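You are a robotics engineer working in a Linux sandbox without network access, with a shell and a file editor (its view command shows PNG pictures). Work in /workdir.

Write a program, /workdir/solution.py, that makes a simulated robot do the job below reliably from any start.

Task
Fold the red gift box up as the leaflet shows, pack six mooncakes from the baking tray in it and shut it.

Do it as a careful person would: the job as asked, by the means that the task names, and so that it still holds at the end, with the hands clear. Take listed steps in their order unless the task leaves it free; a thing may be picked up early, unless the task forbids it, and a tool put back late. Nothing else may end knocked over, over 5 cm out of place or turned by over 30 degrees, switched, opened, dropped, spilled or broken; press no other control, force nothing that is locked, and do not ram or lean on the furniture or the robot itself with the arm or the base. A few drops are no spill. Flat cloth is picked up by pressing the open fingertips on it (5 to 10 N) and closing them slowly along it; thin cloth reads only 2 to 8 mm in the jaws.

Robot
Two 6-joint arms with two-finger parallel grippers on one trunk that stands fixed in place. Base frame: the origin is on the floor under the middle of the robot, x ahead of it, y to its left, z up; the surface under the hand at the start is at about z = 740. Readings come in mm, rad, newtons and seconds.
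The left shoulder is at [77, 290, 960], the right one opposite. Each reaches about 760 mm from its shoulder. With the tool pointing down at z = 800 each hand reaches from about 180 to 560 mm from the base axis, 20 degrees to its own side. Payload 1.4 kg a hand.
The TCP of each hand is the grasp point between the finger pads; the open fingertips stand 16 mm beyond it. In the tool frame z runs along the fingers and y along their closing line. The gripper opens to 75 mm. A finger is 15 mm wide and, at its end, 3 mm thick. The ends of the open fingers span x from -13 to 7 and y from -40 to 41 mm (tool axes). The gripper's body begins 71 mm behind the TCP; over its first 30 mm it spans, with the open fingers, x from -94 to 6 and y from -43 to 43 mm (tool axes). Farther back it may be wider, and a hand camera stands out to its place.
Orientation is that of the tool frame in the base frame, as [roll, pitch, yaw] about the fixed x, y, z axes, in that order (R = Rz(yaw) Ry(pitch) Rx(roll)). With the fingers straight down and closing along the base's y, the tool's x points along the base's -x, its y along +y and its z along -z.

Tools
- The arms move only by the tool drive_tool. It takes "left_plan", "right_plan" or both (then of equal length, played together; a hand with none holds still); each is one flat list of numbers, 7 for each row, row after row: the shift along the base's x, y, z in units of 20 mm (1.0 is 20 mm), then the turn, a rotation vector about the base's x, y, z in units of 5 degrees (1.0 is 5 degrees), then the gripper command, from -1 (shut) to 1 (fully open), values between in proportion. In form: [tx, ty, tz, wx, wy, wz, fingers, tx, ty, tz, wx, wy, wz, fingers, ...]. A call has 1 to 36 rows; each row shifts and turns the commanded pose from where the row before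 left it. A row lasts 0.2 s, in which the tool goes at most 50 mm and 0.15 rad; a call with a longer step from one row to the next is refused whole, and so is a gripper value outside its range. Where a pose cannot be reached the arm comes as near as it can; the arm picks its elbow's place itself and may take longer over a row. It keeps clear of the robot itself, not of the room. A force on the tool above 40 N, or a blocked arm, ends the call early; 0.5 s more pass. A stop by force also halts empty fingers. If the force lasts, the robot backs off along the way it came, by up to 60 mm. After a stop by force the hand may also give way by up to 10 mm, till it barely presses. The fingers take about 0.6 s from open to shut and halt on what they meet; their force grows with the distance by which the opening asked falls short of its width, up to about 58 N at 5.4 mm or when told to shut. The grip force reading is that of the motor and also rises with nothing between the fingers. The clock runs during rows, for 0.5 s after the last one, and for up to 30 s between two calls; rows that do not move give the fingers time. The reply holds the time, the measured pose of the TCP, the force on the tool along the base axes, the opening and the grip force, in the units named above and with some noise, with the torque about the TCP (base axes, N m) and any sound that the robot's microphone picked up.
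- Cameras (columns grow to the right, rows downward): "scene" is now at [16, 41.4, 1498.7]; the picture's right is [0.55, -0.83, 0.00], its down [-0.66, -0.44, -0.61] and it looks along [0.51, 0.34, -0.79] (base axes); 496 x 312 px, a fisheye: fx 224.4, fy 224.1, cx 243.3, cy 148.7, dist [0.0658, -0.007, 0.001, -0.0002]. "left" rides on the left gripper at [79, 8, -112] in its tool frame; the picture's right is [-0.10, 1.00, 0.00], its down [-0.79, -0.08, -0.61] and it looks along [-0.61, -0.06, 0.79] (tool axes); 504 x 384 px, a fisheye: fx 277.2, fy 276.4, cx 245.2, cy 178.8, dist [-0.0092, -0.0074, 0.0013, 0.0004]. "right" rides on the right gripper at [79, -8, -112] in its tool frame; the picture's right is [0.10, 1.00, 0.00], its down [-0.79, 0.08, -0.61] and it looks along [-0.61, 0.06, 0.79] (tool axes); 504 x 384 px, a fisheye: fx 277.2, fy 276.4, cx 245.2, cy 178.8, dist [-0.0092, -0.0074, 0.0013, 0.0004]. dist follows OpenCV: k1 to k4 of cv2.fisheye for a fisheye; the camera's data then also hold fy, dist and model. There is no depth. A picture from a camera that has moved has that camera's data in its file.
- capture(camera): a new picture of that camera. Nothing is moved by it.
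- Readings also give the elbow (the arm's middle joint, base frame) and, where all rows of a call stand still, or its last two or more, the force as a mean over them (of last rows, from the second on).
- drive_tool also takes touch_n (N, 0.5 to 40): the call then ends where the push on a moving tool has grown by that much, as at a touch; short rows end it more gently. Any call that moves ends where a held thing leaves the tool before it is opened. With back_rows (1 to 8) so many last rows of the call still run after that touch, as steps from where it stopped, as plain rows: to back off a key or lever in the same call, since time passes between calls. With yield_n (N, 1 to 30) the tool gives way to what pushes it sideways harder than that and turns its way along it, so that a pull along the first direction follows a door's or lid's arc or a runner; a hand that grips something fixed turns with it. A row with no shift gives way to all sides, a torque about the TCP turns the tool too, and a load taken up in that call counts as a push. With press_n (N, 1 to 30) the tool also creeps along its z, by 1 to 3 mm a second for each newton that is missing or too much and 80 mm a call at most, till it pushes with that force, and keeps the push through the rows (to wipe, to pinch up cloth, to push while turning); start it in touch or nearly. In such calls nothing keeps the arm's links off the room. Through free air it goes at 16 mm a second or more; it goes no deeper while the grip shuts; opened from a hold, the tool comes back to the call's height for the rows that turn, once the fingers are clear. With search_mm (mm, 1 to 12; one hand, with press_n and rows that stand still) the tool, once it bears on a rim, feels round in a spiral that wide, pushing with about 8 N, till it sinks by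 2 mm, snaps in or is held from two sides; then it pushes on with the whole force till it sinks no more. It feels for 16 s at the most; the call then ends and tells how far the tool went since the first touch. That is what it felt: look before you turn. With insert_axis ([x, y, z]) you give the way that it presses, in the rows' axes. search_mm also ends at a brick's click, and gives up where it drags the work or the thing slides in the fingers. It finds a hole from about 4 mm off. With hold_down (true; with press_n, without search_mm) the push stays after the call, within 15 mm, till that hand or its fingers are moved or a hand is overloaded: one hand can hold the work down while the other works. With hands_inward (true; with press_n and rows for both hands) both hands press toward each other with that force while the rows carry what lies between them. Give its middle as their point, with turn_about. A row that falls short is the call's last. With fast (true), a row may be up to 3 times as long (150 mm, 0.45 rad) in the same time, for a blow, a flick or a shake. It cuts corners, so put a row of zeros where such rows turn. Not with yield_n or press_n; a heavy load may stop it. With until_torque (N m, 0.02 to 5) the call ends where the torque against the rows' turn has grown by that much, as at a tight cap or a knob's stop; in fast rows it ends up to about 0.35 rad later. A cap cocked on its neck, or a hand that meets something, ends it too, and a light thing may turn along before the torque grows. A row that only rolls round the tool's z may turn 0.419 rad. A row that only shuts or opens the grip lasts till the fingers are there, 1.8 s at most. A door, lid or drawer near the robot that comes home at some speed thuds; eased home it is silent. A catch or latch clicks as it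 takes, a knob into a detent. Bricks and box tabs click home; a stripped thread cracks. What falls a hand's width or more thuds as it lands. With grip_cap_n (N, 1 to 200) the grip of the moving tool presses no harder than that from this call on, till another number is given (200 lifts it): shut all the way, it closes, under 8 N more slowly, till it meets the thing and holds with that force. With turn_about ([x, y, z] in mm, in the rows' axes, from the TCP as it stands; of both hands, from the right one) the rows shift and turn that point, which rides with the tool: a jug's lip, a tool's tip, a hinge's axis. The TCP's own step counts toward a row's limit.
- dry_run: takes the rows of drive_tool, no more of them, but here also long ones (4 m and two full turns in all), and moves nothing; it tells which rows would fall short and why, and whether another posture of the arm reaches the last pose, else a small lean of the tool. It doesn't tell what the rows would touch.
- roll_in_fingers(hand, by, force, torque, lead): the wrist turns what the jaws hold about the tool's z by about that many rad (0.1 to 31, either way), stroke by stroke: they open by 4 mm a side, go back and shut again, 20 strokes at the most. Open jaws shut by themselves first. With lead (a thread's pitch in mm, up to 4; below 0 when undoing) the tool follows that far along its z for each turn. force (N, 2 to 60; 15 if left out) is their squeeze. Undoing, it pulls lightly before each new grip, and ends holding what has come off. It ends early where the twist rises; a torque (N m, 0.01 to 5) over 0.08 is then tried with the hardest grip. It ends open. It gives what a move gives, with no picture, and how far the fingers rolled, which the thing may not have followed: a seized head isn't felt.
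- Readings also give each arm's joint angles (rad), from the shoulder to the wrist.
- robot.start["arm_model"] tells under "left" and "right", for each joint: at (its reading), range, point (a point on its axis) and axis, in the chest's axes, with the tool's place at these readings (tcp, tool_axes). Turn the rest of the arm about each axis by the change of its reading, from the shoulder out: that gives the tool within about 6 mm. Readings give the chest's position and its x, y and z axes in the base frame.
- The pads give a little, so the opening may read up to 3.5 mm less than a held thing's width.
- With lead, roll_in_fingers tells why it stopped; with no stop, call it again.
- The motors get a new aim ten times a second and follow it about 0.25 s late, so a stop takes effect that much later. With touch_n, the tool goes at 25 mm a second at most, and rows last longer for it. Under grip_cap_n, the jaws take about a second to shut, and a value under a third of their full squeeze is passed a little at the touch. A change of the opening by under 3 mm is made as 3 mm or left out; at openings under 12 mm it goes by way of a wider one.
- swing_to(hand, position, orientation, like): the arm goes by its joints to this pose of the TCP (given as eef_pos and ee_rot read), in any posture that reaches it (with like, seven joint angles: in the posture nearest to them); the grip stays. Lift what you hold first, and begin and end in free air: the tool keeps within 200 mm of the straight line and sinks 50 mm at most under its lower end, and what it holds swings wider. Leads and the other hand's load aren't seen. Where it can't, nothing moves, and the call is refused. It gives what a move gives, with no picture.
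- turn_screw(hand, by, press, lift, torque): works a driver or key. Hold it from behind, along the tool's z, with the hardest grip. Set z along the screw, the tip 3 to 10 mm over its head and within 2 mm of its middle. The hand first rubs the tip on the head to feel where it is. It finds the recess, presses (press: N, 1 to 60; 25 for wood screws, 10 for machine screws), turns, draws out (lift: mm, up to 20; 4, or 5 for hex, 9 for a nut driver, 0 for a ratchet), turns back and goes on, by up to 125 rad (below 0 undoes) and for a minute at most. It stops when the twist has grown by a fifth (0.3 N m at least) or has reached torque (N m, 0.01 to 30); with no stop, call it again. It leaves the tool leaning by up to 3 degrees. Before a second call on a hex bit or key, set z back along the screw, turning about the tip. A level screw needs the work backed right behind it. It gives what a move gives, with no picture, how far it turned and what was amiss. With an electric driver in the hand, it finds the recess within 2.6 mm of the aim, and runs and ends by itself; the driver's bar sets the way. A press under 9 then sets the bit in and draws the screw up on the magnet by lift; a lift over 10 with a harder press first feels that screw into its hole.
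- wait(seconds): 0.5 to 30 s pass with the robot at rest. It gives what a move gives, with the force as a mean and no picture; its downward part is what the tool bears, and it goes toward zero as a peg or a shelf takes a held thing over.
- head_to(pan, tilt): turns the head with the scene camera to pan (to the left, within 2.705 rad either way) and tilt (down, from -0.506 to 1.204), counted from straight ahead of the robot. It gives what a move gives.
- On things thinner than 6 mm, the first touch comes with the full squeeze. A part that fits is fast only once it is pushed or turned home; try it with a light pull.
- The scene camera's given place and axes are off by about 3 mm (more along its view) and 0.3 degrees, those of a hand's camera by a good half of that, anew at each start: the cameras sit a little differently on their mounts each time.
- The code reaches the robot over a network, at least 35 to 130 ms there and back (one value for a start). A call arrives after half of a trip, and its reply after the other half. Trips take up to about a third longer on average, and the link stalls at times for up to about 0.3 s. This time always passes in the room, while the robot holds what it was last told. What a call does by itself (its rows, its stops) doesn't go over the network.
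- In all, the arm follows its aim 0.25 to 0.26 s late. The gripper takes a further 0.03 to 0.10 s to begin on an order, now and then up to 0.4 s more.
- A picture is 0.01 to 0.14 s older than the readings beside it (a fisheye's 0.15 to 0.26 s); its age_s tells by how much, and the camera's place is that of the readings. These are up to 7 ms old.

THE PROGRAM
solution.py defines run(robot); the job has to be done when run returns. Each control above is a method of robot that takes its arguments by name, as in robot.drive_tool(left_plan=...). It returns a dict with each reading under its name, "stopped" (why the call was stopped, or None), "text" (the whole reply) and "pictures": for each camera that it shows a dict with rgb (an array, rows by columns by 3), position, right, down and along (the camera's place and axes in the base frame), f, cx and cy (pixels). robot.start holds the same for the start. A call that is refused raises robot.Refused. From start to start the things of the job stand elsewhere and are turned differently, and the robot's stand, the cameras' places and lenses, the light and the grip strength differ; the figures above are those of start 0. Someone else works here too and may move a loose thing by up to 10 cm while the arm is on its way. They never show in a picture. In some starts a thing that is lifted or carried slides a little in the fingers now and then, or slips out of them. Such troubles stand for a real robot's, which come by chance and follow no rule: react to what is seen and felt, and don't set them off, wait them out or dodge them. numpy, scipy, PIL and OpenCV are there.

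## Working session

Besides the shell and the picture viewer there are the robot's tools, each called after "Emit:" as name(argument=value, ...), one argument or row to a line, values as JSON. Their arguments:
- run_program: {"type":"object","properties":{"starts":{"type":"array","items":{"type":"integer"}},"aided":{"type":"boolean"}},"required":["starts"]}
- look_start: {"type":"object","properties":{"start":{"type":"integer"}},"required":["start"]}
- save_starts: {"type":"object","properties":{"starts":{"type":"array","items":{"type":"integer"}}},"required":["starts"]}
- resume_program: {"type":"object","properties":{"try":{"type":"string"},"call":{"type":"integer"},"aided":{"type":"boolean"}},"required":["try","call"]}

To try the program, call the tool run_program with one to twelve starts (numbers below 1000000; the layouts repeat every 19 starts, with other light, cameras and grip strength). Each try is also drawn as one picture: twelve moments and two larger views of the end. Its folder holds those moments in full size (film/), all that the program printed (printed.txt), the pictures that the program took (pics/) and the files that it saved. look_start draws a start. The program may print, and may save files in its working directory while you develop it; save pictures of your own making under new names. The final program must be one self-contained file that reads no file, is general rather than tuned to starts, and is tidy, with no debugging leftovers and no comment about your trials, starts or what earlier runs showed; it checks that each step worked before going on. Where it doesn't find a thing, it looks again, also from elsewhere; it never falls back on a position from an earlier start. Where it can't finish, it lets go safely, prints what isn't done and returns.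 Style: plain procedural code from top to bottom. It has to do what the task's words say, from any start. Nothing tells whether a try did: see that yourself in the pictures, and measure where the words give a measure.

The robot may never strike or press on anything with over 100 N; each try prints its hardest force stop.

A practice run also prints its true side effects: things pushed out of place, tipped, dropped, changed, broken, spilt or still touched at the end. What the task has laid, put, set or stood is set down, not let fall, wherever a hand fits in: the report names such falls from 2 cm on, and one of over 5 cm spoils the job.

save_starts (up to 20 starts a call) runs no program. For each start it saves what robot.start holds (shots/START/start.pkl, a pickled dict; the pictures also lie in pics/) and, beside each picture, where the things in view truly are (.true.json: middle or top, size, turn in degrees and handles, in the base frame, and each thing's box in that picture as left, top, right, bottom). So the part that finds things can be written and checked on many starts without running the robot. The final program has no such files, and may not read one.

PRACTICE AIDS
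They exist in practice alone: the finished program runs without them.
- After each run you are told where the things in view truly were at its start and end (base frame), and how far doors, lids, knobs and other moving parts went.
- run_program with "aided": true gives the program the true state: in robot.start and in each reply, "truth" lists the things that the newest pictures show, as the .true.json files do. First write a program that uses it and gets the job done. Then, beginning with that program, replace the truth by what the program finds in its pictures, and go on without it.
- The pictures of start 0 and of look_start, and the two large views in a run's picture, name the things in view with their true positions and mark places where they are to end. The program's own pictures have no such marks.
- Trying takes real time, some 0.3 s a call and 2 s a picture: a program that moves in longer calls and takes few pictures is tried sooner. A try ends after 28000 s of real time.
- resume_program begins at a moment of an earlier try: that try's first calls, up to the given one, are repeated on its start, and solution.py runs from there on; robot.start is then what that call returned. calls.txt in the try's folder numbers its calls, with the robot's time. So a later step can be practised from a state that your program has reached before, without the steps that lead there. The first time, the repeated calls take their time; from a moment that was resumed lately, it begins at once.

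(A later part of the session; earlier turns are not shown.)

```bash
cd /workdir/src; cat p6_strokes.py
```

```text
# ---------------------------------------------------------------- strokes

RESTS = {"left": pose(turn(Z, 25) @ DOWN, (280, 410, 1000)), "right": pose(turn(Z, -5) @ DOWN, (300, -320, 1000))}
SIDES = {"left": 1, "right": -1}
HELD = ("table", *PANELS)
STIFFNESS = 1.1      # N mm that it takes to fold 1 mm of crease
CREASE_LENGTHS = {"side": 147, "ear": 46, "front": 203, "top": 198, "inner": 198, "back": 203, "lid": 194, "flap": 184, "wing": 131}


def moment(crease):
    return STIFFNESS * CREASE_LENGTHS[crease.split()[-1]]


def pointing(along, closing):
    """The tool's orientation with its fingers along one direction, closing as nearly as can be along another."""
    z = unit(along)
    x = unit(np.cross(closing, z))
    return np.column_stack([x, np.cross(z, x), z])


def on_box(rot, point, place, gap, push=(0, 0, 0), **more):
    """A waypoint given in the box frame: this point of the tool is to be at that place.  rot may be an array of them."""
    box, tool = box_pose(), np.tile(np.eye(4), (*rot.shape[:-2], 1, 1))
    tool[..., :3, :3], tool[..., :3, 3] = rot, place - rot @ point
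    return step_to(box @ tool, gap, np.array(push, float) @ box[:3, :3].T, **more)


def backed_off(point, by, speed=140):
    """A waypoint in free air, shifted from another."""
    return step_to(shifted(point.tool, by), point.gap, speed=speed, angles=point.angles)


def lowest_corner(rot, y):
    """The point of a fingertip's edge, this far from the tool's middle, that is nearest to the table."""
    return np.array([-6 * np.clip(8 * rot[2, 0], -1, 1), y, TIP])


def with_children(crease):
    return [crease] + [name for child, p in PANELS.items() if p.parent == crease for name in with_children(child)]


def panel_at(panel, angles):
    return panel_poses({**bends(), **angles})[panel]


def lever(crease, angles, place):
    """How a place of the box moves as a crease bends, in mm for each rad."""
    frame = panel_at(crease, angles)
    return np.cross(frame[:3, :3] @ PANELS[crease].axis, place - carry(frame, PANELS[crease].pivot))


def hold_path(spot, rot, force, brace, flattened):
    """Press a panel onto the table with the shut fingers, which may flatten some creases."""
    def at(z, push=(0, 0, 0), **more):
        return on_box(rot, lowest_corner(rot, 0), np.r_[spot, z], 0, push, angles=flattened, **more)
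    return [at(100), at(12, speed=60 if flattened else 100), at(CARD, speed=30), at(CARD, -force * Z, speed=60), at(CARD, np.r_[brace, -force], speed=60)]


FLOOR_SPOTS = [(u, v) for u in (-42, 0, 42) for v in (-66, 0, 66)]


def holds(force, best, brace=(0, 0), spots=FLOOR_SPOTS, **flattened):
    """Ways to hold the box down, near the best spot if there is room."""
    leans = [(0, 0)] + [(lean, way) for lean in (14, 28, 40) for way in range(0, 360, 45)]
    return [(np.hypot(u - best[0], v - best[1]) / 12 + (lean / 12) ** 2,
             partial(hold_path, (u, v), turn(turn(Z, way)[0], lean) @ turn(Z, spin) @ DOWN, force, brace, flattened))
            for u, v in spots for lean, way in leans for spin in range(0, 360, 45)]


def in_wall(wall, spot):
    """The middle of an upright wall's thickness at a spot of the blank.  The front wall is double."""
    return carry(panel_at(wall, {wall: 90}), np.r_[spot, CARD / 2 + 3.5 * (wall == "front")])


def wall_grips(walls, pitches):
    """Ways to pinch one of these upright walls from above: cost, wall, spot and the tool's orientation."""
    grips = []
    for wall in walls:
        s = SIDES.get(wall.split()[0], 0)
        spots, across = ([(u, s * 118) for u in (-35, -10, 15, 35)], Y) if s else ([(-94, v) for v in (-60, -20, 20, 60)], X)
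        grips += [((pitch / 18) ** 2, wall, spot, turn(across, pitch) @ pointing(-Z, flip * across)) for spot in spots for pitch in pitches for flip in (1, -1)]
    return grips


def standing_walls():
    angles = bends()
    return [name + " side" for name in SIDES if angles[name + " side"] > 60] + ["front"] * int(angles["top"] + angles["inner"] > 170)


def clamp_path(wall, spot, rot, force):
    """Pinch a standing wall, which sets it upright, and press the box onto the table by it."""
    place = in_wall(wall, spot)

    def at(gap, back=0, push=(0, 0, 0), **more):
        return on_box(rot, (TIP + back) * Z, place, gap, push, **more)
    return [at(50, 85), at(50, speed=70, then=partial(squeeze, force=200, seconds=0)), at(0), at(0, 0, -force * Z, speed=60, angles={wall: 90})]


def clamps(force):
    """Ways to hold the box by a wall."""
    return [(cost, partial(clamp_path, wall, spot, rot, force)) for cost, wall, spot, rot in wall_grips(standing_walls(), range(-36, 37, 12))]


def lift_path(crease, panel, rim, inward, rot, squeeze, top):
    """Start a crease: the pad of one finger slides along the table against a panel's cut edge and takes it up by
    friction.  If the panel does not hang on the crease, the whole blank tilts up about it."""
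    gap, down, hinge = 34, -6 * Z, PANELS[crease]
    sense = 1 if panel in with_children(crease) else -1
    pad = lowest_corner(rot, -np.sign(rot[:, 1] @ inward) * gap / 2)
    rim = carry(panel_at(panel, {}), np.r_[rim, 0]) * (1, 1, 0)
    pull = 1.8 * moment(crease) / np.linalg.norm(lever(crease, {}, rim))

    def at(place, push=(0, 0, 0), along=0, **more):
        return on_box(turn(hinge.axis, sense * along) @ rot, pad, place, gap, push, **more)

    def raised(angle, share):
        bend = about(hinge.pivot, hinge.axis, sense * angle)
        changes = tipped(crease, angle) if sense < 0 else {crease: angle}
        push = squeeze * bend[:3, :3] @ inward + share * pull * bend[:3, 2]
        return at(carry(bend, rim), push, 0.85 * max(angle - 8, 0), speed=40 + 1.5 * angle, angles=changes)
    outside, rest = rim - 6 * inward, 0.5 * (top - 20)
    path = [at(outside + 70 * Z), at(outside + 9 * Z, speed=100), at(outside - Z, speed=25),
            at(outside, down, speed=40, then=partial(rests_on, level=0)),
            at(rim, down + 3 * inward, speed=25), at(rim, down + (squeeze + 1) * inward, speed=40)]
    path += [raised(angle, min(angle / 10, 1)) for angle in (0, 3, 8, 16, 24, 32, top)]
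    path[-1].then = partial(keep_still, seconds=1)
    path += [raised(angle, 0) for angle in np.linspace(top, rest, 4)[1:]]
    loose = backed_off(path[-1], -14 * box_pose()[:3, :3] @ inward, 40)
    return path + [loose, backed_off(loose, 60 * Z)]


def lifts(crease, rims, squeeze, top):
    """Ways to start a crease, at any of these places: cost, panel, place on its rim, and the direction onto it."""
    return [(cost + (pitch / 14) ** 2,
             partial(lift_path, crease, panel, rim, inward, turn(np.cross(inward, Z), 11) @ turn(inward, pitch) @ pointing(-Z, flip * inward), squeeze, top))
            for cost, panel, rim, inward in rims for pitch in range(-40, 41, 10) for flip in (1, -1)]


def tipped(crease, angle, raised=0):
    """What changes when the box tips up about a crease whose panel stays on the table."""
    hinge = PANELS[crease]
    middle = carry(box_pose() @ about(hinge.pivot, hinge.axis, -angle), np.zeros(3)) + raised * Z
    return {crease: angle, **dict(zip(("roll", "pitch", "x", "y", "z"), (*(-angle * hinge.axis[:2]), *middle)))}


def tilt_path(crease, wall, spot, rot, top):
    """Start a crease with the table's help: pinch a side wall hard and tip the box up about the crease."""
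    hinge, place = PANELS[crease], in_wall(wall, spot)

    def at(angle, gap, back=0, **more):
        bend, raised = about(hinge.pivot, hinge.axis, -angle), min(angle / 4, 5)
        changes = {**tipped(crease, angle, raised), wall: 90}
        return on_box(bend[:3, :3] @ rot, (TIP + back) * Z, carry(bend, place) + raised * Z, gap, angles=changes, **more)
    path = [at(0, 44, 90), at(0, 44, speed=70, then=partial(squeeze, force=200, seconds=0))]
    path += [at(angle, 0, speed=70) for angle in np.linspace(0, top, 6)[1:]]
    path[-1].then = partial(keep_still, seconds=3)
    path += [at(angle, 0, speed=70) for angle in np.linspace(top, 0, 5)[1:]]
    path += [at(0, 44), at(0, 44, 75)]
    path[-1].angles = {crease: 0.55 * (top - 20)}
    return path


def contact(crease, panel, angles, rim, inward, rot, overlap, finger=0):
    """Where a fingertip must be to bear on a panel's outer face, reaching over a place of its rim, and the force that
    folds the crease from there.  A finger that stands steeper than the panel bears on the rim with its flank."""
    def part(vectors, direction, least):
        return np.maximum(vectors @ direction, least)[..., None]
    frame = panel_at(panel, angles)
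    edge, normal, across, along = carry(frame, np.r_[rim, 0]), frame[:3, 2], frame[:3, :3] @ inward, rot[..., 2]
    steep = part(along, -normal, 0)
    way = np.where(steep, along, across)
    tip = edge + way * np.minimum(overlap / np.hypot(steep, part(way, across, 0.4)), (edge[2] - 1.5) / part(way, -Z, 0.01))
    press = unit(normal * part(along, across, 0.05) + across * steep)
    used = FINGER * finger >= abs(finger) if finger else FINGER != 0
    points = (HAND_CENTRES[used] - TIP * Z) @ np.swapaxes(rot, -1, -2) + (tip - edge)[..., None, :]
    depths = [(points @ d + HAND_RADII[used]) / part(press, d, 0.01) for d in (normal, across)]
    tip = tip - press * np.minimum(*depths).max(-1, keepdims=True)
    push = unit(press + 0.35 * normal)
    arm = (lever(crease, angles, np.where(steep, edge, tip)) * push).sum(-1, keepdims=True)
    return tip, push * np.minimum(moment(crease) / np.maximum(arm, 1), 9)


def overhang(rot, normal):
    """By how much the shut fingers, 29 mm up, stand out beyond their tips in a direction."""
    reach = (normal @ rot) @ HAND_CENTRES.T + HAND_RADII
    return reach[..., HAND_CENTRES[:, 2] == -13].max(-1) - reach[..., HAND_CENTRES[:, 2] == 15].max(-1)


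def sweep_path(crease, panel, rim, inward, overlap, course, hold, rest, by_tip, rots):
    """Fold a crease by pushing a panel with the shut fingers through a course of angles; then let it spring back.
    Each waypoint has its own orientation.  by_tip asks that the fingers' flanks stay off the panel's rim."""
    rots = iter(rots)

    def at(angles, share=1, away=0, up=0, **more):
        rot = next(rots)
        tip, push = contact(crease, panel, angles, rim, inward, rot, overlap)
        tip = tip - away * unit(push * (1, 1, 0.2))
        tip[..., 2] = np.maximum(tip[..., 2], 1 + 6 * abs(rot[..., 2, 0])) + up
        normal = panel_at(panel, angles)[:3, 2]
        askew = np.degrees(np.arccos(np.clip(unit(push) @ normal, -1, 1)))
        cost = share * (np.maximum(overhang(rot, normal) + 3, 0) / 1.8 if by_tip else askew / 10) ** 2
        return on_box(rot, TIP * Z, tip, 0, share * push, angles=angles, cost=cost, **more)
    path = [at(course[0], 0, 12, up, speed=speed) for up, speed in ((80, 140), (45, 140), (10, 140), (0, 40))]
    path += [at(course[0], 0.5, speed=40)] + [at(angles, speed=70, guessed=True) for angles in course[1:] + course[-1:]]
    path[-1].then = partial(keep_still, seconds=hold)
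    path += [at(angles, 0, speed=90) for angles in course[-2::-1] if angles[crease] > rest + 10]
    return path + [at({**course[-1], crease: rest}, 0, 12, up, speed=speed) for up, speed in ((0, 90), (35, 140), (70, 140))]


def keep_still(hand, seconds):
    if seconds:
        take_reply(S.robot.wait(seconds=seconds))
        S.calls += 1; S.last = S.now; log('wait', tstr())  #D


def sweeps(crease, panel, rims, lean, overlap, course, hold, rest):
    """Ways to push a panel over: the fingers lean in across the rim, with their flat side first if they can."""
    choices = []
    for cost, rim, inward, toward in rims:
        for pitch in range(-36, 37, 12):
            for spin in (0, 25, -25, 50, -50):
                for flip in (1, -1):
                    rot = turn(np.cross(toward, Z), lean) @ turn(toward, pitch) @ turn(Z, spin) @ pointing(-Z, flip * toward)
                    if rot[:, 0] @ toward > -0.2:
                        choices.append((cost + (pitch / 14) ** 2 + (spin / 16) ** 2, partial(sweep_path, crease, panel, rim, inward, overlap, course, hold, rest, False, repeat(rot))))
    return choices


def course_of(crease, end, **fixed):
    start = bends()[crease]
    return [{**fixed, crease: angle} for angle in np.linspace(start, end, int(abs(end - start) / 16) + 2)]


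def roll_path(creases, panel, rim, inward, rot, course):
    """Fold a panel over with the leading finger.  The other finger comes to stand just behind the panel it hangs on."""
    base = PANELS[creases[0]].parent
    back = panel_at(base, course[-1])
    face, normal = carry(back, PANELS[creases[0]].pivot * (1, 1, 0)), back[:3, 2]
    finger, standing = np.sign(rot[:, 1] @ normal), next(iter(course[0]))

    def at(angles, share=1, away=0, **more):
        fold = sum(angles.get(c, 0) for c in creases)
        crease = creases[-1] if angles.get(creases[-1], 0) > 0 else creases[0] if fold > 0 else standing
        tip, push = contact(crease, panel, angles, rim, inward, rot, np.interp(angles[standing], (25, 70), (24, 19)), finger)
        tip = tip - away * unit(push)
        gap = np.interp(fold, (15, 75), (14, 62)) if fold < 91 else min((tip - face) @ normal + np.interp(fold, (90, 120), (22, 10)), 62)
        push = push - (fold > 91) * (push @ normal) * normal
        return on_box(rot, np.array([0, finger * gap / 2, TIP]), tip, gap, share * push, angles=angles, **more)
    first = at(course[0], 0, 14, speed=60)
    return [backed_off(first, -60 * first.tool[:3, 2]), first, at(course[0], 0.4, speed=60)] + [at(angles, speed=60, guessed=True) for angles in course[1:]]


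def lock_path(v, rot, course):
    """Roll the front wall over the ears, squeeze its inner wall upright and press the top so that the tabs click."""
    locked = {"front": 90, "top": 90, "inner": 90}

    def at(u, z, gap, down=0, angles=locked, **more):
        return on_box(rot, TIP * Z, np.array([u, v, z]), gap, -down * Z, angles=angles, **more)
    path = roll_path(("top", "inner"), "inner", (-179, v), X, rot, course)
    path[-1].then = partial(set_opening, gap=27)
    path += [at(-66.5, z, 27, 11, {**locked, "inner": 60}, speed=40) for z in (30, 10)]
    path[-1].then = squeeze_home
    path += [at(-73, 10, 30, speed=40), at(-73, 68, 30, then=partial(set_opening, gap=0))]
    return path + [at(-73, 54, 0, speed=30), at(-73, 54, 0, 20, speed=50, then=partial(keep_still, seconds=0.5)), at(-73, 54, 0), at(-73, 85, 0)]


def squeeze_home(hand):
    """Squeeze the double wall until its two layers meet; between squeezes the fingers slide deeper."""
    for _ in range(4):
        squeeze(hand, 200, 0)
        gap = S.now[hand + "_finger_gap"]
        if gap < 10.5:
            return set_opening(hand, 20)
        set_opening(hand, gap + 9)
        go(hand, step_to(S.goal[hand].tool, push=S.goal[hand].push - 3 * Z))
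    return False


def set_opening(hand, gap):
    send({hand: [(S.aim[hand], gap)] * 3}, grip_cap_n=200)


def squeeze(hand, force, seconds):
    """Shut the fingers with this force where the hand is."""
    send({hand: [(S.aim[hand], 0)] * 7}, grip_cap_n=force)
    keep_still(hand, seconds)


def twist_path(crease, panel, spot, rot, course, hold, opening, slip=0):
    """Pinch a panel at a spot and carry it through a course of a crease's angles, then back to where it will rest.
    rot is the tool's orientation as it would be on the flat blank.  With slip, the pinch is light, and the panel makes
    that share of its turn between the fingers."""
    grasp, rest = pose(rot, np.r_[spot, CARD / 2] - TIP * rot[:, 2]), max(0.55 * (course[-1] - 12), bends()[crease])
    axis = (box_pose() @ panel_at(crease, {}))[:3, :3] @ PANELS[crease].axis

    def at(angle, gap, back=0, **more):
        tool = nudged(box_pose() @ panel_at(panel, {crease: angle}) @ grasp, np.r_[0, 0, 0, -slip * (angle - course[0]) * axis])
        return step_to(shifted(tool, -back * tool[:3, 2]), gap, angles={crease: angle}, **more)
    path = [at(course[0], opening, 70), at(course[0], opening, speed=70, then=partial(squeeze, force=9 if slip else 200, seconds=0))]
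    path += [at(angle, 0) for angle in course[1:]]
    path[-1].then = partial(keep_still, seconds=hold)
    return path + [at(angle, 0) for angle in np.linspace(course[-1], rest, 6)[1:]] + [at(rest, 30), at(rest, 30, 60)]


def at_place(place):
    """The changes that put the box at an x, y and yaw."""
    return dict(zip(("x", "y", "yaw"), place))


def on_the_way(target, share):
    return at_place(box_place() * (1 - share) + share * np.array(target))


def drag_path(rot, way):
    """Slide the flat blank along a way, with both open fingertips pressing on its floor.  They slip as they go."""
    start = box_pose() @ pose(rot, CARD * Z - rot @ lowest_corner(rot, 0))
    friction = 3.5 * unit(way)

    def at(share, up=0, push=(0, 0, 0), **more):
        changes = on_the_way(box_place() + way, share)
        return step_to(shifted(start, (1.4 * share - 0.2) * way + up * Z), 70, push, angles=changes, **more)
    path = [at(0, 95), at(0, 10), at(0, speed=30), at(0, 0, -9 * Z, speed=60)]
    path += [at(share, 0, friction - 9 * Z, speed=60) for share in (0.25, 0.5, 0.75, 1)]
    return path + [at(1, 0, -9 * Z), at(1, speed=60), at(1, 20, speed=60), at(1, 95)]


BLANK_MIDDLE, BLANK_RADIUS = 55 * X, 145


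def shoved(rim, inward, angle):
    """How the flat blank moves as a push on its rim turns it: about a point beyond its middle."""
    return about(BLANK_MIDDLE + BLANK_RADIUS ** 2 / np.cross(rim - BLANK_MIDDLE, inward)[2] * np.cross(Z, inward), Z, angle)


def shoved_place(rim, inward, angle):
    return np.r_[(box_pose() @ shoved(rim, inward, angle))[:2, 3], box_place()[2] + angle]


def shove_path(rim, inward, rot, angle):
    """Turn the flat blank: the shut fingers slide along the table and push its cut edge."""
    def at(share, away=2, up=0, down=0, along=0, **more):
        motion = shoved(rim, inward, share * angle)
        return on_box(motion[:3, :3] @ rot, lowest_corner(rot, 0), carry(motion, rim - away * inward) + up * Z, 0,
                      along * motion[:3, :3] @ inward - down * Z, angles=at_place(shoved_place(rim, inward, share * angle)), **more)
    path = [at(0, 9, 80), at(0, 9, 9, speed=100), at(0, 9, -1, speed=25), at(0, 9, down=5, speed=40)]
    path += [at(share, down=5, along=3, speed=50) for share in np.linspace(0, 1, 5)]
    return path + [at(1, down=5), at(1, 3, speed=60), at(1, 9, 10, speed=60), at(1, 9, 80)]


def shift_path(wall, spot, rot, target):
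    """Slide the box to another pose (x, y, yaw), pinching a standing wall at this spot; rot is the tool's in the wall's frame."""
    grasp = panel_at(wall, {}) @ pose(rot, np.r_[spot, CARD / 2] - TIP * rot[:, 2])

    def at(share, gap, back=0, **more):
        changes = on_the_way(target, share)
        return step_to(box_pose(shape_with(changes)[BOX]) @ grasp @ pose(place=-back * Z), gap, angles=changes, **more)
    path = [at(0, 44, 90), at(0, 44, speed=70, then=partial(squeeze, force=15, seconds=0))]
    return path + [at(share, 0, speed=60) for share in (0.25, 0.5, 0.75, 1)] + [at(1, 44), at(1, 44, 80)]


CAKE_GRIP, CAKE_GIVE = 4.8, 0.58      # N to hold a cake with, and mm that it gives for each N
SLOTS, WAYSIDE = [(-32, 60), (28, 60), (-32, -60), (28, 0), (28, -60), (-32, 0)], (18, 0)


def over_cake(rot, foot, gap, up=0, **more):
    """A waypoint with the fingers round a cake that stands on this point (base frame), or so far above that."""
    tool = np.tile(np.eye(4), (*rot.shape[:-2], 1, 1))
    tool[..., :3, :3], tool[..., :3, 3] = rot, foot + (15 + up) * Z - 10 * rot[..., 2]
    return step_to(tool, gap, **more)


def cake_path(name, slot, first, second):
    """Take a cake with the first orientation and set it into a slot of the box with the second."""
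    start, end = S.cakes[name], carry(box_pose(), (*slot, CARD))
    swing, way, carried = to_rotvec(second @ first.T), np.linalg.norm(end - start), partial(over_cake, gap=None, held=CAKE_WIDTH)
    path = [over_cake(first, start, 72, 75), over_cake(first, start, 66, 32, speed=80, then=settle),
            over_cake(first, start, 66, speed=50, then=take_cake), carried(first, start, up=38, speed=70)]
    for t in np.linspace(0, 1, 7)[1:]:
        foot = start + t * (end - start)
        outside = np.max(np.abs(carry(inverse(box_pose()), foot)[:2]) - (80, 103))
        path.append(carried(from_rotvec(t * swing) @ first, foot, up=38 if outside > 35 + way / 6 else 64, speed=130))
    return path + [carried(second, end, up=60, then=settle), carried(second, end, up=30, speed=60), carried(second, end, up=-1, speed=35, then=release_cake),
                   over_cake(second, end, 55, 30, speed=60, held=0), over_cake(second, end, 55, 80)]


def take_cake(hand):
    """Close on a cake step by step, just so far that it is held without a dent."""
    gap = CAKE_WIDTH - 0.8 - CAKE_GIVE * CAKE_GRIP
    closed = send({hand: [(S.aim[hand], gap + 3.3 * more) for more in (4, 3, 3, 2, 2, 1, 1, 1, 0, 0, 0)]})
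    return closed and S.now[hand + "_grip_force"] > 2


def release_cake(hand):
    log('   release, off by', carry(tool_pose(hand), TIP * Z) - carry(S.goal[hand].tool, TIP * Z))  #D
    send({hand: [(S.aim[hand], 55)] * 5})


PROPPED = 63      # the lid's angle at which the back wall is propped


def handed_over(start):
    """The lid's angle at which one hand takes it from the other."""
    return max(34, start[1] + 8)


def swing_path(v, start, rots):
    """Hook the flap, and pull the back wall upright and the lid over.  The last two waypoints let go."""
    rots, (back, lid, flap) = iter(rots), start

    def at(crease, angles, share=1, away=0, up=0, **more):
        rot, angles = next(rots), dict(zip(("back", "lid", "flap"), angles))
        tip, push = contact(crease, "flap", angles, (311, v), -X, rot, 16)
        cost = (np.maximum(overhang(rot, panel_at("flap", angles)[:3, 2]) + 3, 0) / (1.8 if angles["lid"] > 25 else 7)) ** 2
        return on_box(rot, TIP * Z, tip - away * unit(push * (1, 1, 0.2)) + up * Z, 0, share * push, angles=angles, cost=cost, **more)
    path = [at("back", start, 0, 14, up, speed=speed) for up, speed in ((70, 140), (35, 140), (0, 70))]
    path += [at("back", (back + t * (90 - back), lid + 6 * t, flap + 8 * t), t, speed=70, guessed=t > 0) for t in np.linspace(0, 1, 6)]
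    path += [at("lid", (90, angle, flap + 8), speed=70, guessed=True) for angle in np.linspace(lid + 6, handed_over(start), 3)[1:]]
    return path + [at("lid", (90, handed_over(start) + 4, flap + 8), 0, up=up) for up in (22, 50)]


def tuck_path(v, rot, start):
    """Take the lid over with one finger on the flap and lower it.  With the back wall propped, after the sixth
    waypoint, that finger pushes the flap in behind the front wall while the other keeps the lid down and presses it home."""
    finger, spot, rest = -np.sign(rot[0, 1]), np.array([293, v, 0]), start[2]
    across, rising = -finger * rot[:, 1], panel_at("lid", {"back": 90, "lid": 70})
    gap = (carry(panel_at("flap", {"back": 90, "lid": 70, "flap": 110}), spot) - rising[:3, 3]) @ rising[:3, 2] / -(across @ rising[:3, 2])
    corner = lowest_corner(rot, finger * gap / 2)

    def at(lid, flap, share=1, by=(0, 0, 0), **more):
        angles = {"back": 90, "lid": lid, "flap": flap}
        place = carry(panel_at("flap", angles), spot)
        arms = [lever(name, angles, place) for name in ("lid", "flap")]
        push = np.linalg.solve([*arms, Y], [moment("lid") * (1.3 if lid <= PROPPED else 1.6), moment("flap") * min((flap - rest) / 65, 0.8), 0])
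        return on_box(rot, corner, place + by, gap, share * push, angles=angles, **more)

    def on_top(u, z, lid, down=0, **more):
        angles = {"back": 90, "lid": lid, "flap": 100 if lid < 90 else 92}
        return on_box(rot, corner * (1, -1, 1), np.array([u, v, z]), gap, -down * Z, angles=angles, **more)
    path = [at(handed_over(start), rest + 8, 0, (0, 0, up), speed=speed) for up, speed in ((55, 140), (15, 90))]
    path += [at(lid, rest + 8, speed=60, guessed=True) for lid in np.linspace(handed_over(start) + 4, PROPPED, 4)]
    path += [at(lid, flap, speed=70, guessed=True) for lid, flap in ((64, 108), (68, 118), (73, 118), (78, 116))]
    return path + [on_top(-58, 76, 80, 3, speed=40), on_top(-58, 52, 90, 4, speed=40),
                   on_top(-58, 52, 90, 7, speed=40, then=partial(keep_still, seconds=4)), on_top(-58, 52, 90), on_top(-64, 100, 90, speed=60)]


def prop_path(v, rot, rest):
    """Stand the open fingers firmly on the table, so that their straight edges touch the back wall's top from behind."""
    rise = rot[:, 2] * 46 / rot[2, 2]
    place = np.array([78.5 - rise[0], v - rise[1], 30 * abs(rot[2, 1])])

    def at(back, z, push=(0, 0, 0), **more):
        return on_box(rot, np.array([6, 0, TIP]), place + (back, 0, z), 60, push, angles={"back": 90, "lid": PROPPED, "flap": rest + 8}, **more)
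    return [at(30, 75), at(12, 25), at(4, 10, speed=60), at(-2, 4, speed=30), at(-2, 0, speed=30), at(-2, 0, -18 * Z, speed=60)]


def props(v, rest):
    """Ways to prop the back wall."""
    return [(abs(aside) / 6 + (lean / 6) ** 2 + (roll / 6) ** 2, partial(prop_path, v + aside, turn(Y, -lean) @ turn(X, roll) @ DOWN, rest))
            for aside in (0, -15, 15) for lean in (2, 8, 14) for roll in (0, -10, 10, -20, 20)]
```

```bash
cd /workdir/src; cat p7_steps.py
```

```text
# ---------------------------------------------------------------- making a stroke

def go_to_rest(hand):
    if np.linalg.norm(difference(tool_pose(hand), RESTS[hand])) > 25:
        travel(hand, RESTS[hand], 75)


def retreat(hand):
    """Let go, draw the fingers back and take the hand to its rest."""
    tool = tool_pose(hand)
    if S.now[hand + "_grip_force"] > 2 and S.now[hand + "_finger_gap"] > 1.5:
        set_opening(hand, min(S.now[hand + "_finger_gap"] + 12, 75))
    if room_from_things(arm_now(hand)[0], {}, ())[0] < 30:
        go(hand, step_to(tool, speed=60), step_to(shifted(tool, 15 * Z - 55 * tool[:3, 2]), speed=70))
    go_to_rest(hand)


def find_box(*guesses):
    """With the hands at rest, see where the box is and how it stands; if need be, with the head turned."""
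    for pan, tilt in (GAZE, (0.7, 1.0), (0.0, 1.0), GAZE):
        gaze(pan, tilt)
        if observe(*guesses) > 0.7:
            return gaze(*GAZE)
    raise Failed("the box is not to be seen")


def gaze(pan, tilt):
    if S.gaze != (pan, tilt):
        take_reply(S.robot.head_to(pan=pan, tilt=tilt))
        S.calls += 1  #D
        S.gaze = pan, tilt


def approach(hand, stroke, looking=True):
    """Take a hand to the start of a stroke and look from there.  Returns the stroke's path as it is after the look."""
    before = box_place()
    travel(hand, stroke()[0].tool, stroke()[0].gap)
    if looking and look(hand) < 0.8:
        observe()
    if np.linalg.norm((box_place() - before) * (1, 1, 2)) > 12:
        raise Interrupted("the box has moved")
    if not allowed(hand, stroke()):
        raise Interrupted("the arm cannot follow")
    return stroke()


def must_follow(hand, path):
    if not follow(hand, path):
        raise Interrupted("a stroke was cut short")


def back_out(hand, path):
    """Take a hand back along the path by which it came."""
    go(hand, *[step_to(point.tool, point.gap, speed=80) for point in path[-2::-1]])


def carry_out(hand, stroke, hold, touched):
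    """Make a stroke while the other hand holds the box, if it takes that; take the hands away and see what came of it."""
    before, held = bends(), {}
    if hold:
        holding = approach(other(hand), hold)
        must_follow(other(hand), holding)
        held = holding[-1].angles
        expect(held, 2)
        box_may_have_moved(3)
    path = approach(hand, stroke, "back" not in held)
    changes = {name: value for name, value in path[-1].angles.items() if name not in held}
    S.guesses = [{name: before[name] for name in changes if name in CREASES}]
    done = follow(hand, path)
    expect(changes, 8)
    expect({name: before[name] for name in held}, 4)
    for name in set(touched) & set(CREASES):
        doubt(name, 3)
    box_may_have_moved(4)
    if not done:
        raise Interrupted("a stroke was cut short")
    if hold:
        back_out(other(hand), holding)
    close_up = take_picture(hand)
    go_to_rest(hand)
    go_to_rest(other(hand))
    find_box(*S.guesses)
    recognise(close_up, S.guesses)


def plan(choices, touched, hold_choices=None):
    """The cost of the best way to make a stroke, and a function that makes it."""
    cost, hand, stroke, hold = choose(choices, ("table", *touched), hold_choices)
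    return SimpleNamespace(cost=cost, act=partial(carry_out, hand, stroke, hold, touched))


# ---------------------------------------------------------------- folding

def plan_side_lift(name):
    s, far = SIDES[name], other(name) + " side"
    if far in standing_walls():
        return plan_tilt(name + " side", (50, 42))
    rims = [(abs(u) / 20, far, (u, -s * 151.2), s * Y) for u in (0, -45, 45)]
    return plan(lifts(name + " side", rims, 7 if bends()[far] < 6 else 4, 40), list(PANELS),
                holds(18, (0, 126 * s), (0, -2 * s), [(u, 126 * s) for u in (0, -35, 35)]))


def plan_side_sweep(name):
    s, crease = SIDES[name], name + " side"
    rims = [(abs(u) / 20, (u, s * 151.2), -s * Y, -s * Y) for u in (0, -45, 45)]
    return plan(sweeps(crease, crease, rims, 30, 14, course_of(crease, 155), 10, 88), with_children(crease), holds(20, (0, -66 * s), (0, 2 * s)))


def plan_ear(name, end):
    s, crease = SIDES[name], f"{name} {end} ear"
    e, top, wait = (-1, 160, 3) if end == "front" else (1, 156, 2)
    stroke = partial(sweep_path, crease, crease, (e * 123, s * 143), -s * Y, 29, course_of(crease, top), wait, 0.57 * top, True)
    return plan(steered(stroke, ("table", crease, end)), [crease, end], holds(14, (0, -66 * s)) + [(cost + 6, hold) for cost, hold in clamps(8)])


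def plan_tilt(crease, tops):
    walls = [wall for wall in standing_walls() if wall != "front"]
    return plan([(cost / 2 + (tops[0] - top) / 2, partial(tilt_path, crease, wall, spot, rot, top))
                 for top in tops for cost, wall, spot, rot in wall_grips(walls, range(-56, 57, 7))], [*walls, "floor"])


def plan_front_roll():
    course = course_of("front", 90) + [{"front": 90, "top": min(b, 90), "inner": max(b - 90, 0)} for b in range(15, 121, 15)]
    choices = [(abs(v) / 30 + (pitch / 14) ** 2 + (lean / 6) ** 2,
                partial(lock_path, v, turn(Y, -lean) @ turn(X, pitch) @ pointing(-Z, flip * X), course))
               for v in (0, -28, 28) for pitch in range(-36, 37, 12) for lean in (0, 8, -8) for flip in (1, -1)]
    return plan(choices, [*with_children("front"), "left front ear", "right front ear", "floor"], clamps(12))


def plan_wing_start(name):
    s, wing = SIDES[name], name + " wing"
    return plan([((105 - top) / 4 + ((pitch - 10) / 25) ** 2 + abs(u - 225) / 15,
                  partial(twist_path, wing, wing, (u, s * 111), turn(Z, s * pitch) @ pointing(-s * Y, flip * Z), np.linspace(45, top, 4), 1, 75))
                 for top in (105, 90, 75) for u in (210, 228) for pitch in range(-10, 51, 10) for flip in (1, -1)], with_children("back"))


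def plan_wing_sweep(name):
    s, wing = SIDES[name], name + " wing"
    stroke = partial(sweep_path, wing, wing, (200, s * 138.6), -s * Y, 14, course_of(wing, 165, back=0), 5, 98, False)
    spots = [(u, v * s) for u in (145, 185, 225) for v in (-60, -10, 40, 75)]
    return plan(steered(stroke, ("table", wing, "lid")), [wing, "lid"], holds(18, (200, -10 * s), (0, 2 * s), spots, back=0))


def plan_back():
    course = np.linspace(bends()["back"], 90, 7)
    choices = [(6 * slip + (pitch / 20) ** 2 + (225 - u) / 15,
                partial(twist_path, "back", name + " wing", (u, s * 114), turn(Z, s * pitch) @ pointing(-s * Y, flip * Z), course, 3, 44, slip))
               for name, s in SIDES.items() for u in (205, 225) for pitch in range(-30, 31, 10) for flip in (1, -1) for slip in (0.25, 0.45, 0.65)]
    return plan(choices, with_children("back"), holds(15, (0, 0)) + clamps(8))


def plan_flap():
    grips = [(pitch, v) for pitch in range(-100, 101, 10) for v in ((-68, -30, 30, 68) if abs(pitch) < 40 else (68 * np.sign(pitch),))]
    return plan([((100 - top) / 3 + start / 15,
                  partial(twist_path, "flap", "flap", (288, v), turn(Z, pitch) @ pointing(-X, flip * Z), np.linspace(start, top, 5), 0, 60 + start / 3))
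                 for top in (100, 90, 80) for start in (0, 25, 45) for pitch, v in grips for flip in (1, -1)], with_children("back"))


# ---------------------------------------------------------------- moving the box to where the arms can work

def way_cramped(target):
    return max(cramped(on_the_way(target, share)) for share in (0.35, 0.7, 1))


def remoteness(place, target):
    return np.linalg.norm(np.subtract(place, target) * (1, 1, 3))


def plan_shift(target):
    """Pinch a standing wall and slide the box to the target, or a good part of the way."""
    grips = [(wall, (u, s * 122), -s * Y) for name, s in SIDES.items() for wall in {name + " side"} & set(standing_walls()) for u in (0, -40, 40)]
    grips += [("front", (u, v), X) for v in (0, -60, 60) for u in (-98, -110) if "front" in standing_walls()]
    return plan([((pitch / 18) ** 2 + 60 * (1 - share) + (spot[0] == -110) * 3,
                  partial(shift_path, wall, spot, turn(Z, pitch) @ pointing(inward, flip * Z), tuple(on_the_way(target, share).values())))
                 for wall, spot, inward in grips for pitch in range(-45, 46, 15) for flip in (1, -1) for share in (1, 0.5)],
                [*with_children("front"), "left side", "right side"])


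def plan_slide(target):
    """Drag or shove the flat blank nearer to the target."""
    here, choices = box_place(), []
    far = remoteness(here, target)
    for share in (1, 0.5):
        way = np.r_[target[:2] - here[:2], 0] * share * min(1, 120 / far)
        cost = 50 * remoteness(here + way, target) / far + way_cramped(here + way)
        choices += [(cost + (lean / 16) ** 2, partial(drag_path, turn(Z, spin) @ turn(Y, -lean) @ DOWN, way))
                    for spin in range(0, 360, 20) for lean in range(-24, 37, 12)]
        angle = np.clip(target[2] - here[2], -25, 25) * share
        for u, v in ((-155, 97.7), (-95, 149.2), (215, 138.6), (290, 86.5)) if abs(angle) > 3 else ():
            s = np.sign(angle * (BLANK_MIDDLE[0] - u))
            rim, inward = np.array([u, s * v, 0]), -s * Y
            cost = 50 * remoteness(shoved_place(rim, inward, angle), target) / far + way_cramped(shoved_place(rim, inward, angle))
            choices += [(cost + (pitch / 16) ** 2 + (lean / 16) ** 2,
                         partial(shove_path, rim, inward, turn(X, s * lean) @ turn(inward, pitch) @ pointing(-Z, flip * inward), angle))
                        for pitch in range(-40, 41, 10) for lean in (0, 12, -12, 24, -24) for flip in (1, -1)]
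    return plan(choices, list(PANELS))


def cost_if(changes, planner):
    """What a step would cost with these changes to the box."""
    mean = S.mean
    S.mean = np.r_[shape_with(changes), mean[len(SHAPE):]]
    cost, S.mean = planner().cost, mean
    return cost


def plan_ahead(*steps):
    """The cost of the worst of several steps, each given as the changes made till then and its planner."""
    worst = 0
    for changes, planner in steps:
        worst = max(worst, cost_if(changes, planner)) if np.isfinite(worst) else worst
    return SimpleNamespace(cost=worst)


def better_place(planner, places, cost_here):
    """Near one of the places that suit a step, where the box has room and the step costs least; None to stay."""
    near = np.mgrid[-60:61:20, -60:61:20, -20:21:10].reshape(3, -1).T
    spots = np.vstack([place + near for place in places])
    odds = np.concatenate([3 * rank + np.linalg.norm(near * (1, 1, 3), axis=1) / 8 for rank in range(len(places))])
    odds += [remoteness(spot, box_place()) / 40 + cramped(at_place(spot)) + way_cramped(spot) for spot in spots]
    best, found = (cost_here - SHIFT_COST, None), 0
    for _ in range(16):
        pick = odds.argmin()
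        if odds[pick] >= best[0] or found == 3:
            break
        cost = cost_if(at_place(spots[pick]), planner)
        found += np.isfinite(cost)
        log('   place', spots[pick], round(odds[pick]), np.round(cost))  #D
        best = min(best, (cost + odds[pick], spots[pick]), key=lambda b: b[0])
        odds += 12 * np.exp(-(np.linalg.norm((spots - spots[pick]) * (1, 1, 3), axis=1) / 35) ** 2)
        odds[pick] = np.inf
    return best[1]


SHIFT_COST = 25


def make_room_for(planner, places):
    """Plan a step, after moving the box if the arms work much better elsewhere."""
    step, target = planner(), None
    for _ in range(8):
        if target is None or remoteness(target, box_place()) < 15:
            target = better_place(planner, places, step.cost)
        if target is None:
            break
        shift = plan_shift(target) if standing_walls() else plan_slide(target)
        log('MOVE', box_place(), target, step.cost, shift.cost)  #D
        if not np.isfinite(shift.cost):
            break
        shift.act()
        step = planner()
        if step.cost < SHIFT_COST + 15:
            break
    return step


def attempt(what, planner, places):
    """Make one try at a step.  Tells whether it was played to its end."""
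    log('=====', what)  #D
    S.guesses = []
    try:
        step = make_room_for(planner, places)
        if not np.isfinite(step.cost):
            raise Interrupted("no pose of the hands fits")
        step.act()
        return True
    except Interrupted as trouble:
        print(f"{what}: {trouble}")
        log('TROUBLE', trouble)  #D
        recover()
        return False


def recover():
    """After an interruption: both hands away, the upper one first, and a fresh look."""
    hands = sorted(HANDS, key=lambda hand: -tool_pose(hand)[2, 3])
    for hand in hands * 2:
        try:
            retreat(hand)
        except Interrupted:
            continue
    box_may_have_moved(6)
    find_box(*S.guesses)


def until(what, done, tries=5):
    """Count the tries at a step until it is seen to be done."""
    for S.setbacks in range(tries):
        if done():
            return checkpoint(what)  #D
            return
        yield S.setbacks
    if not done():
        raise Failed(what)
```

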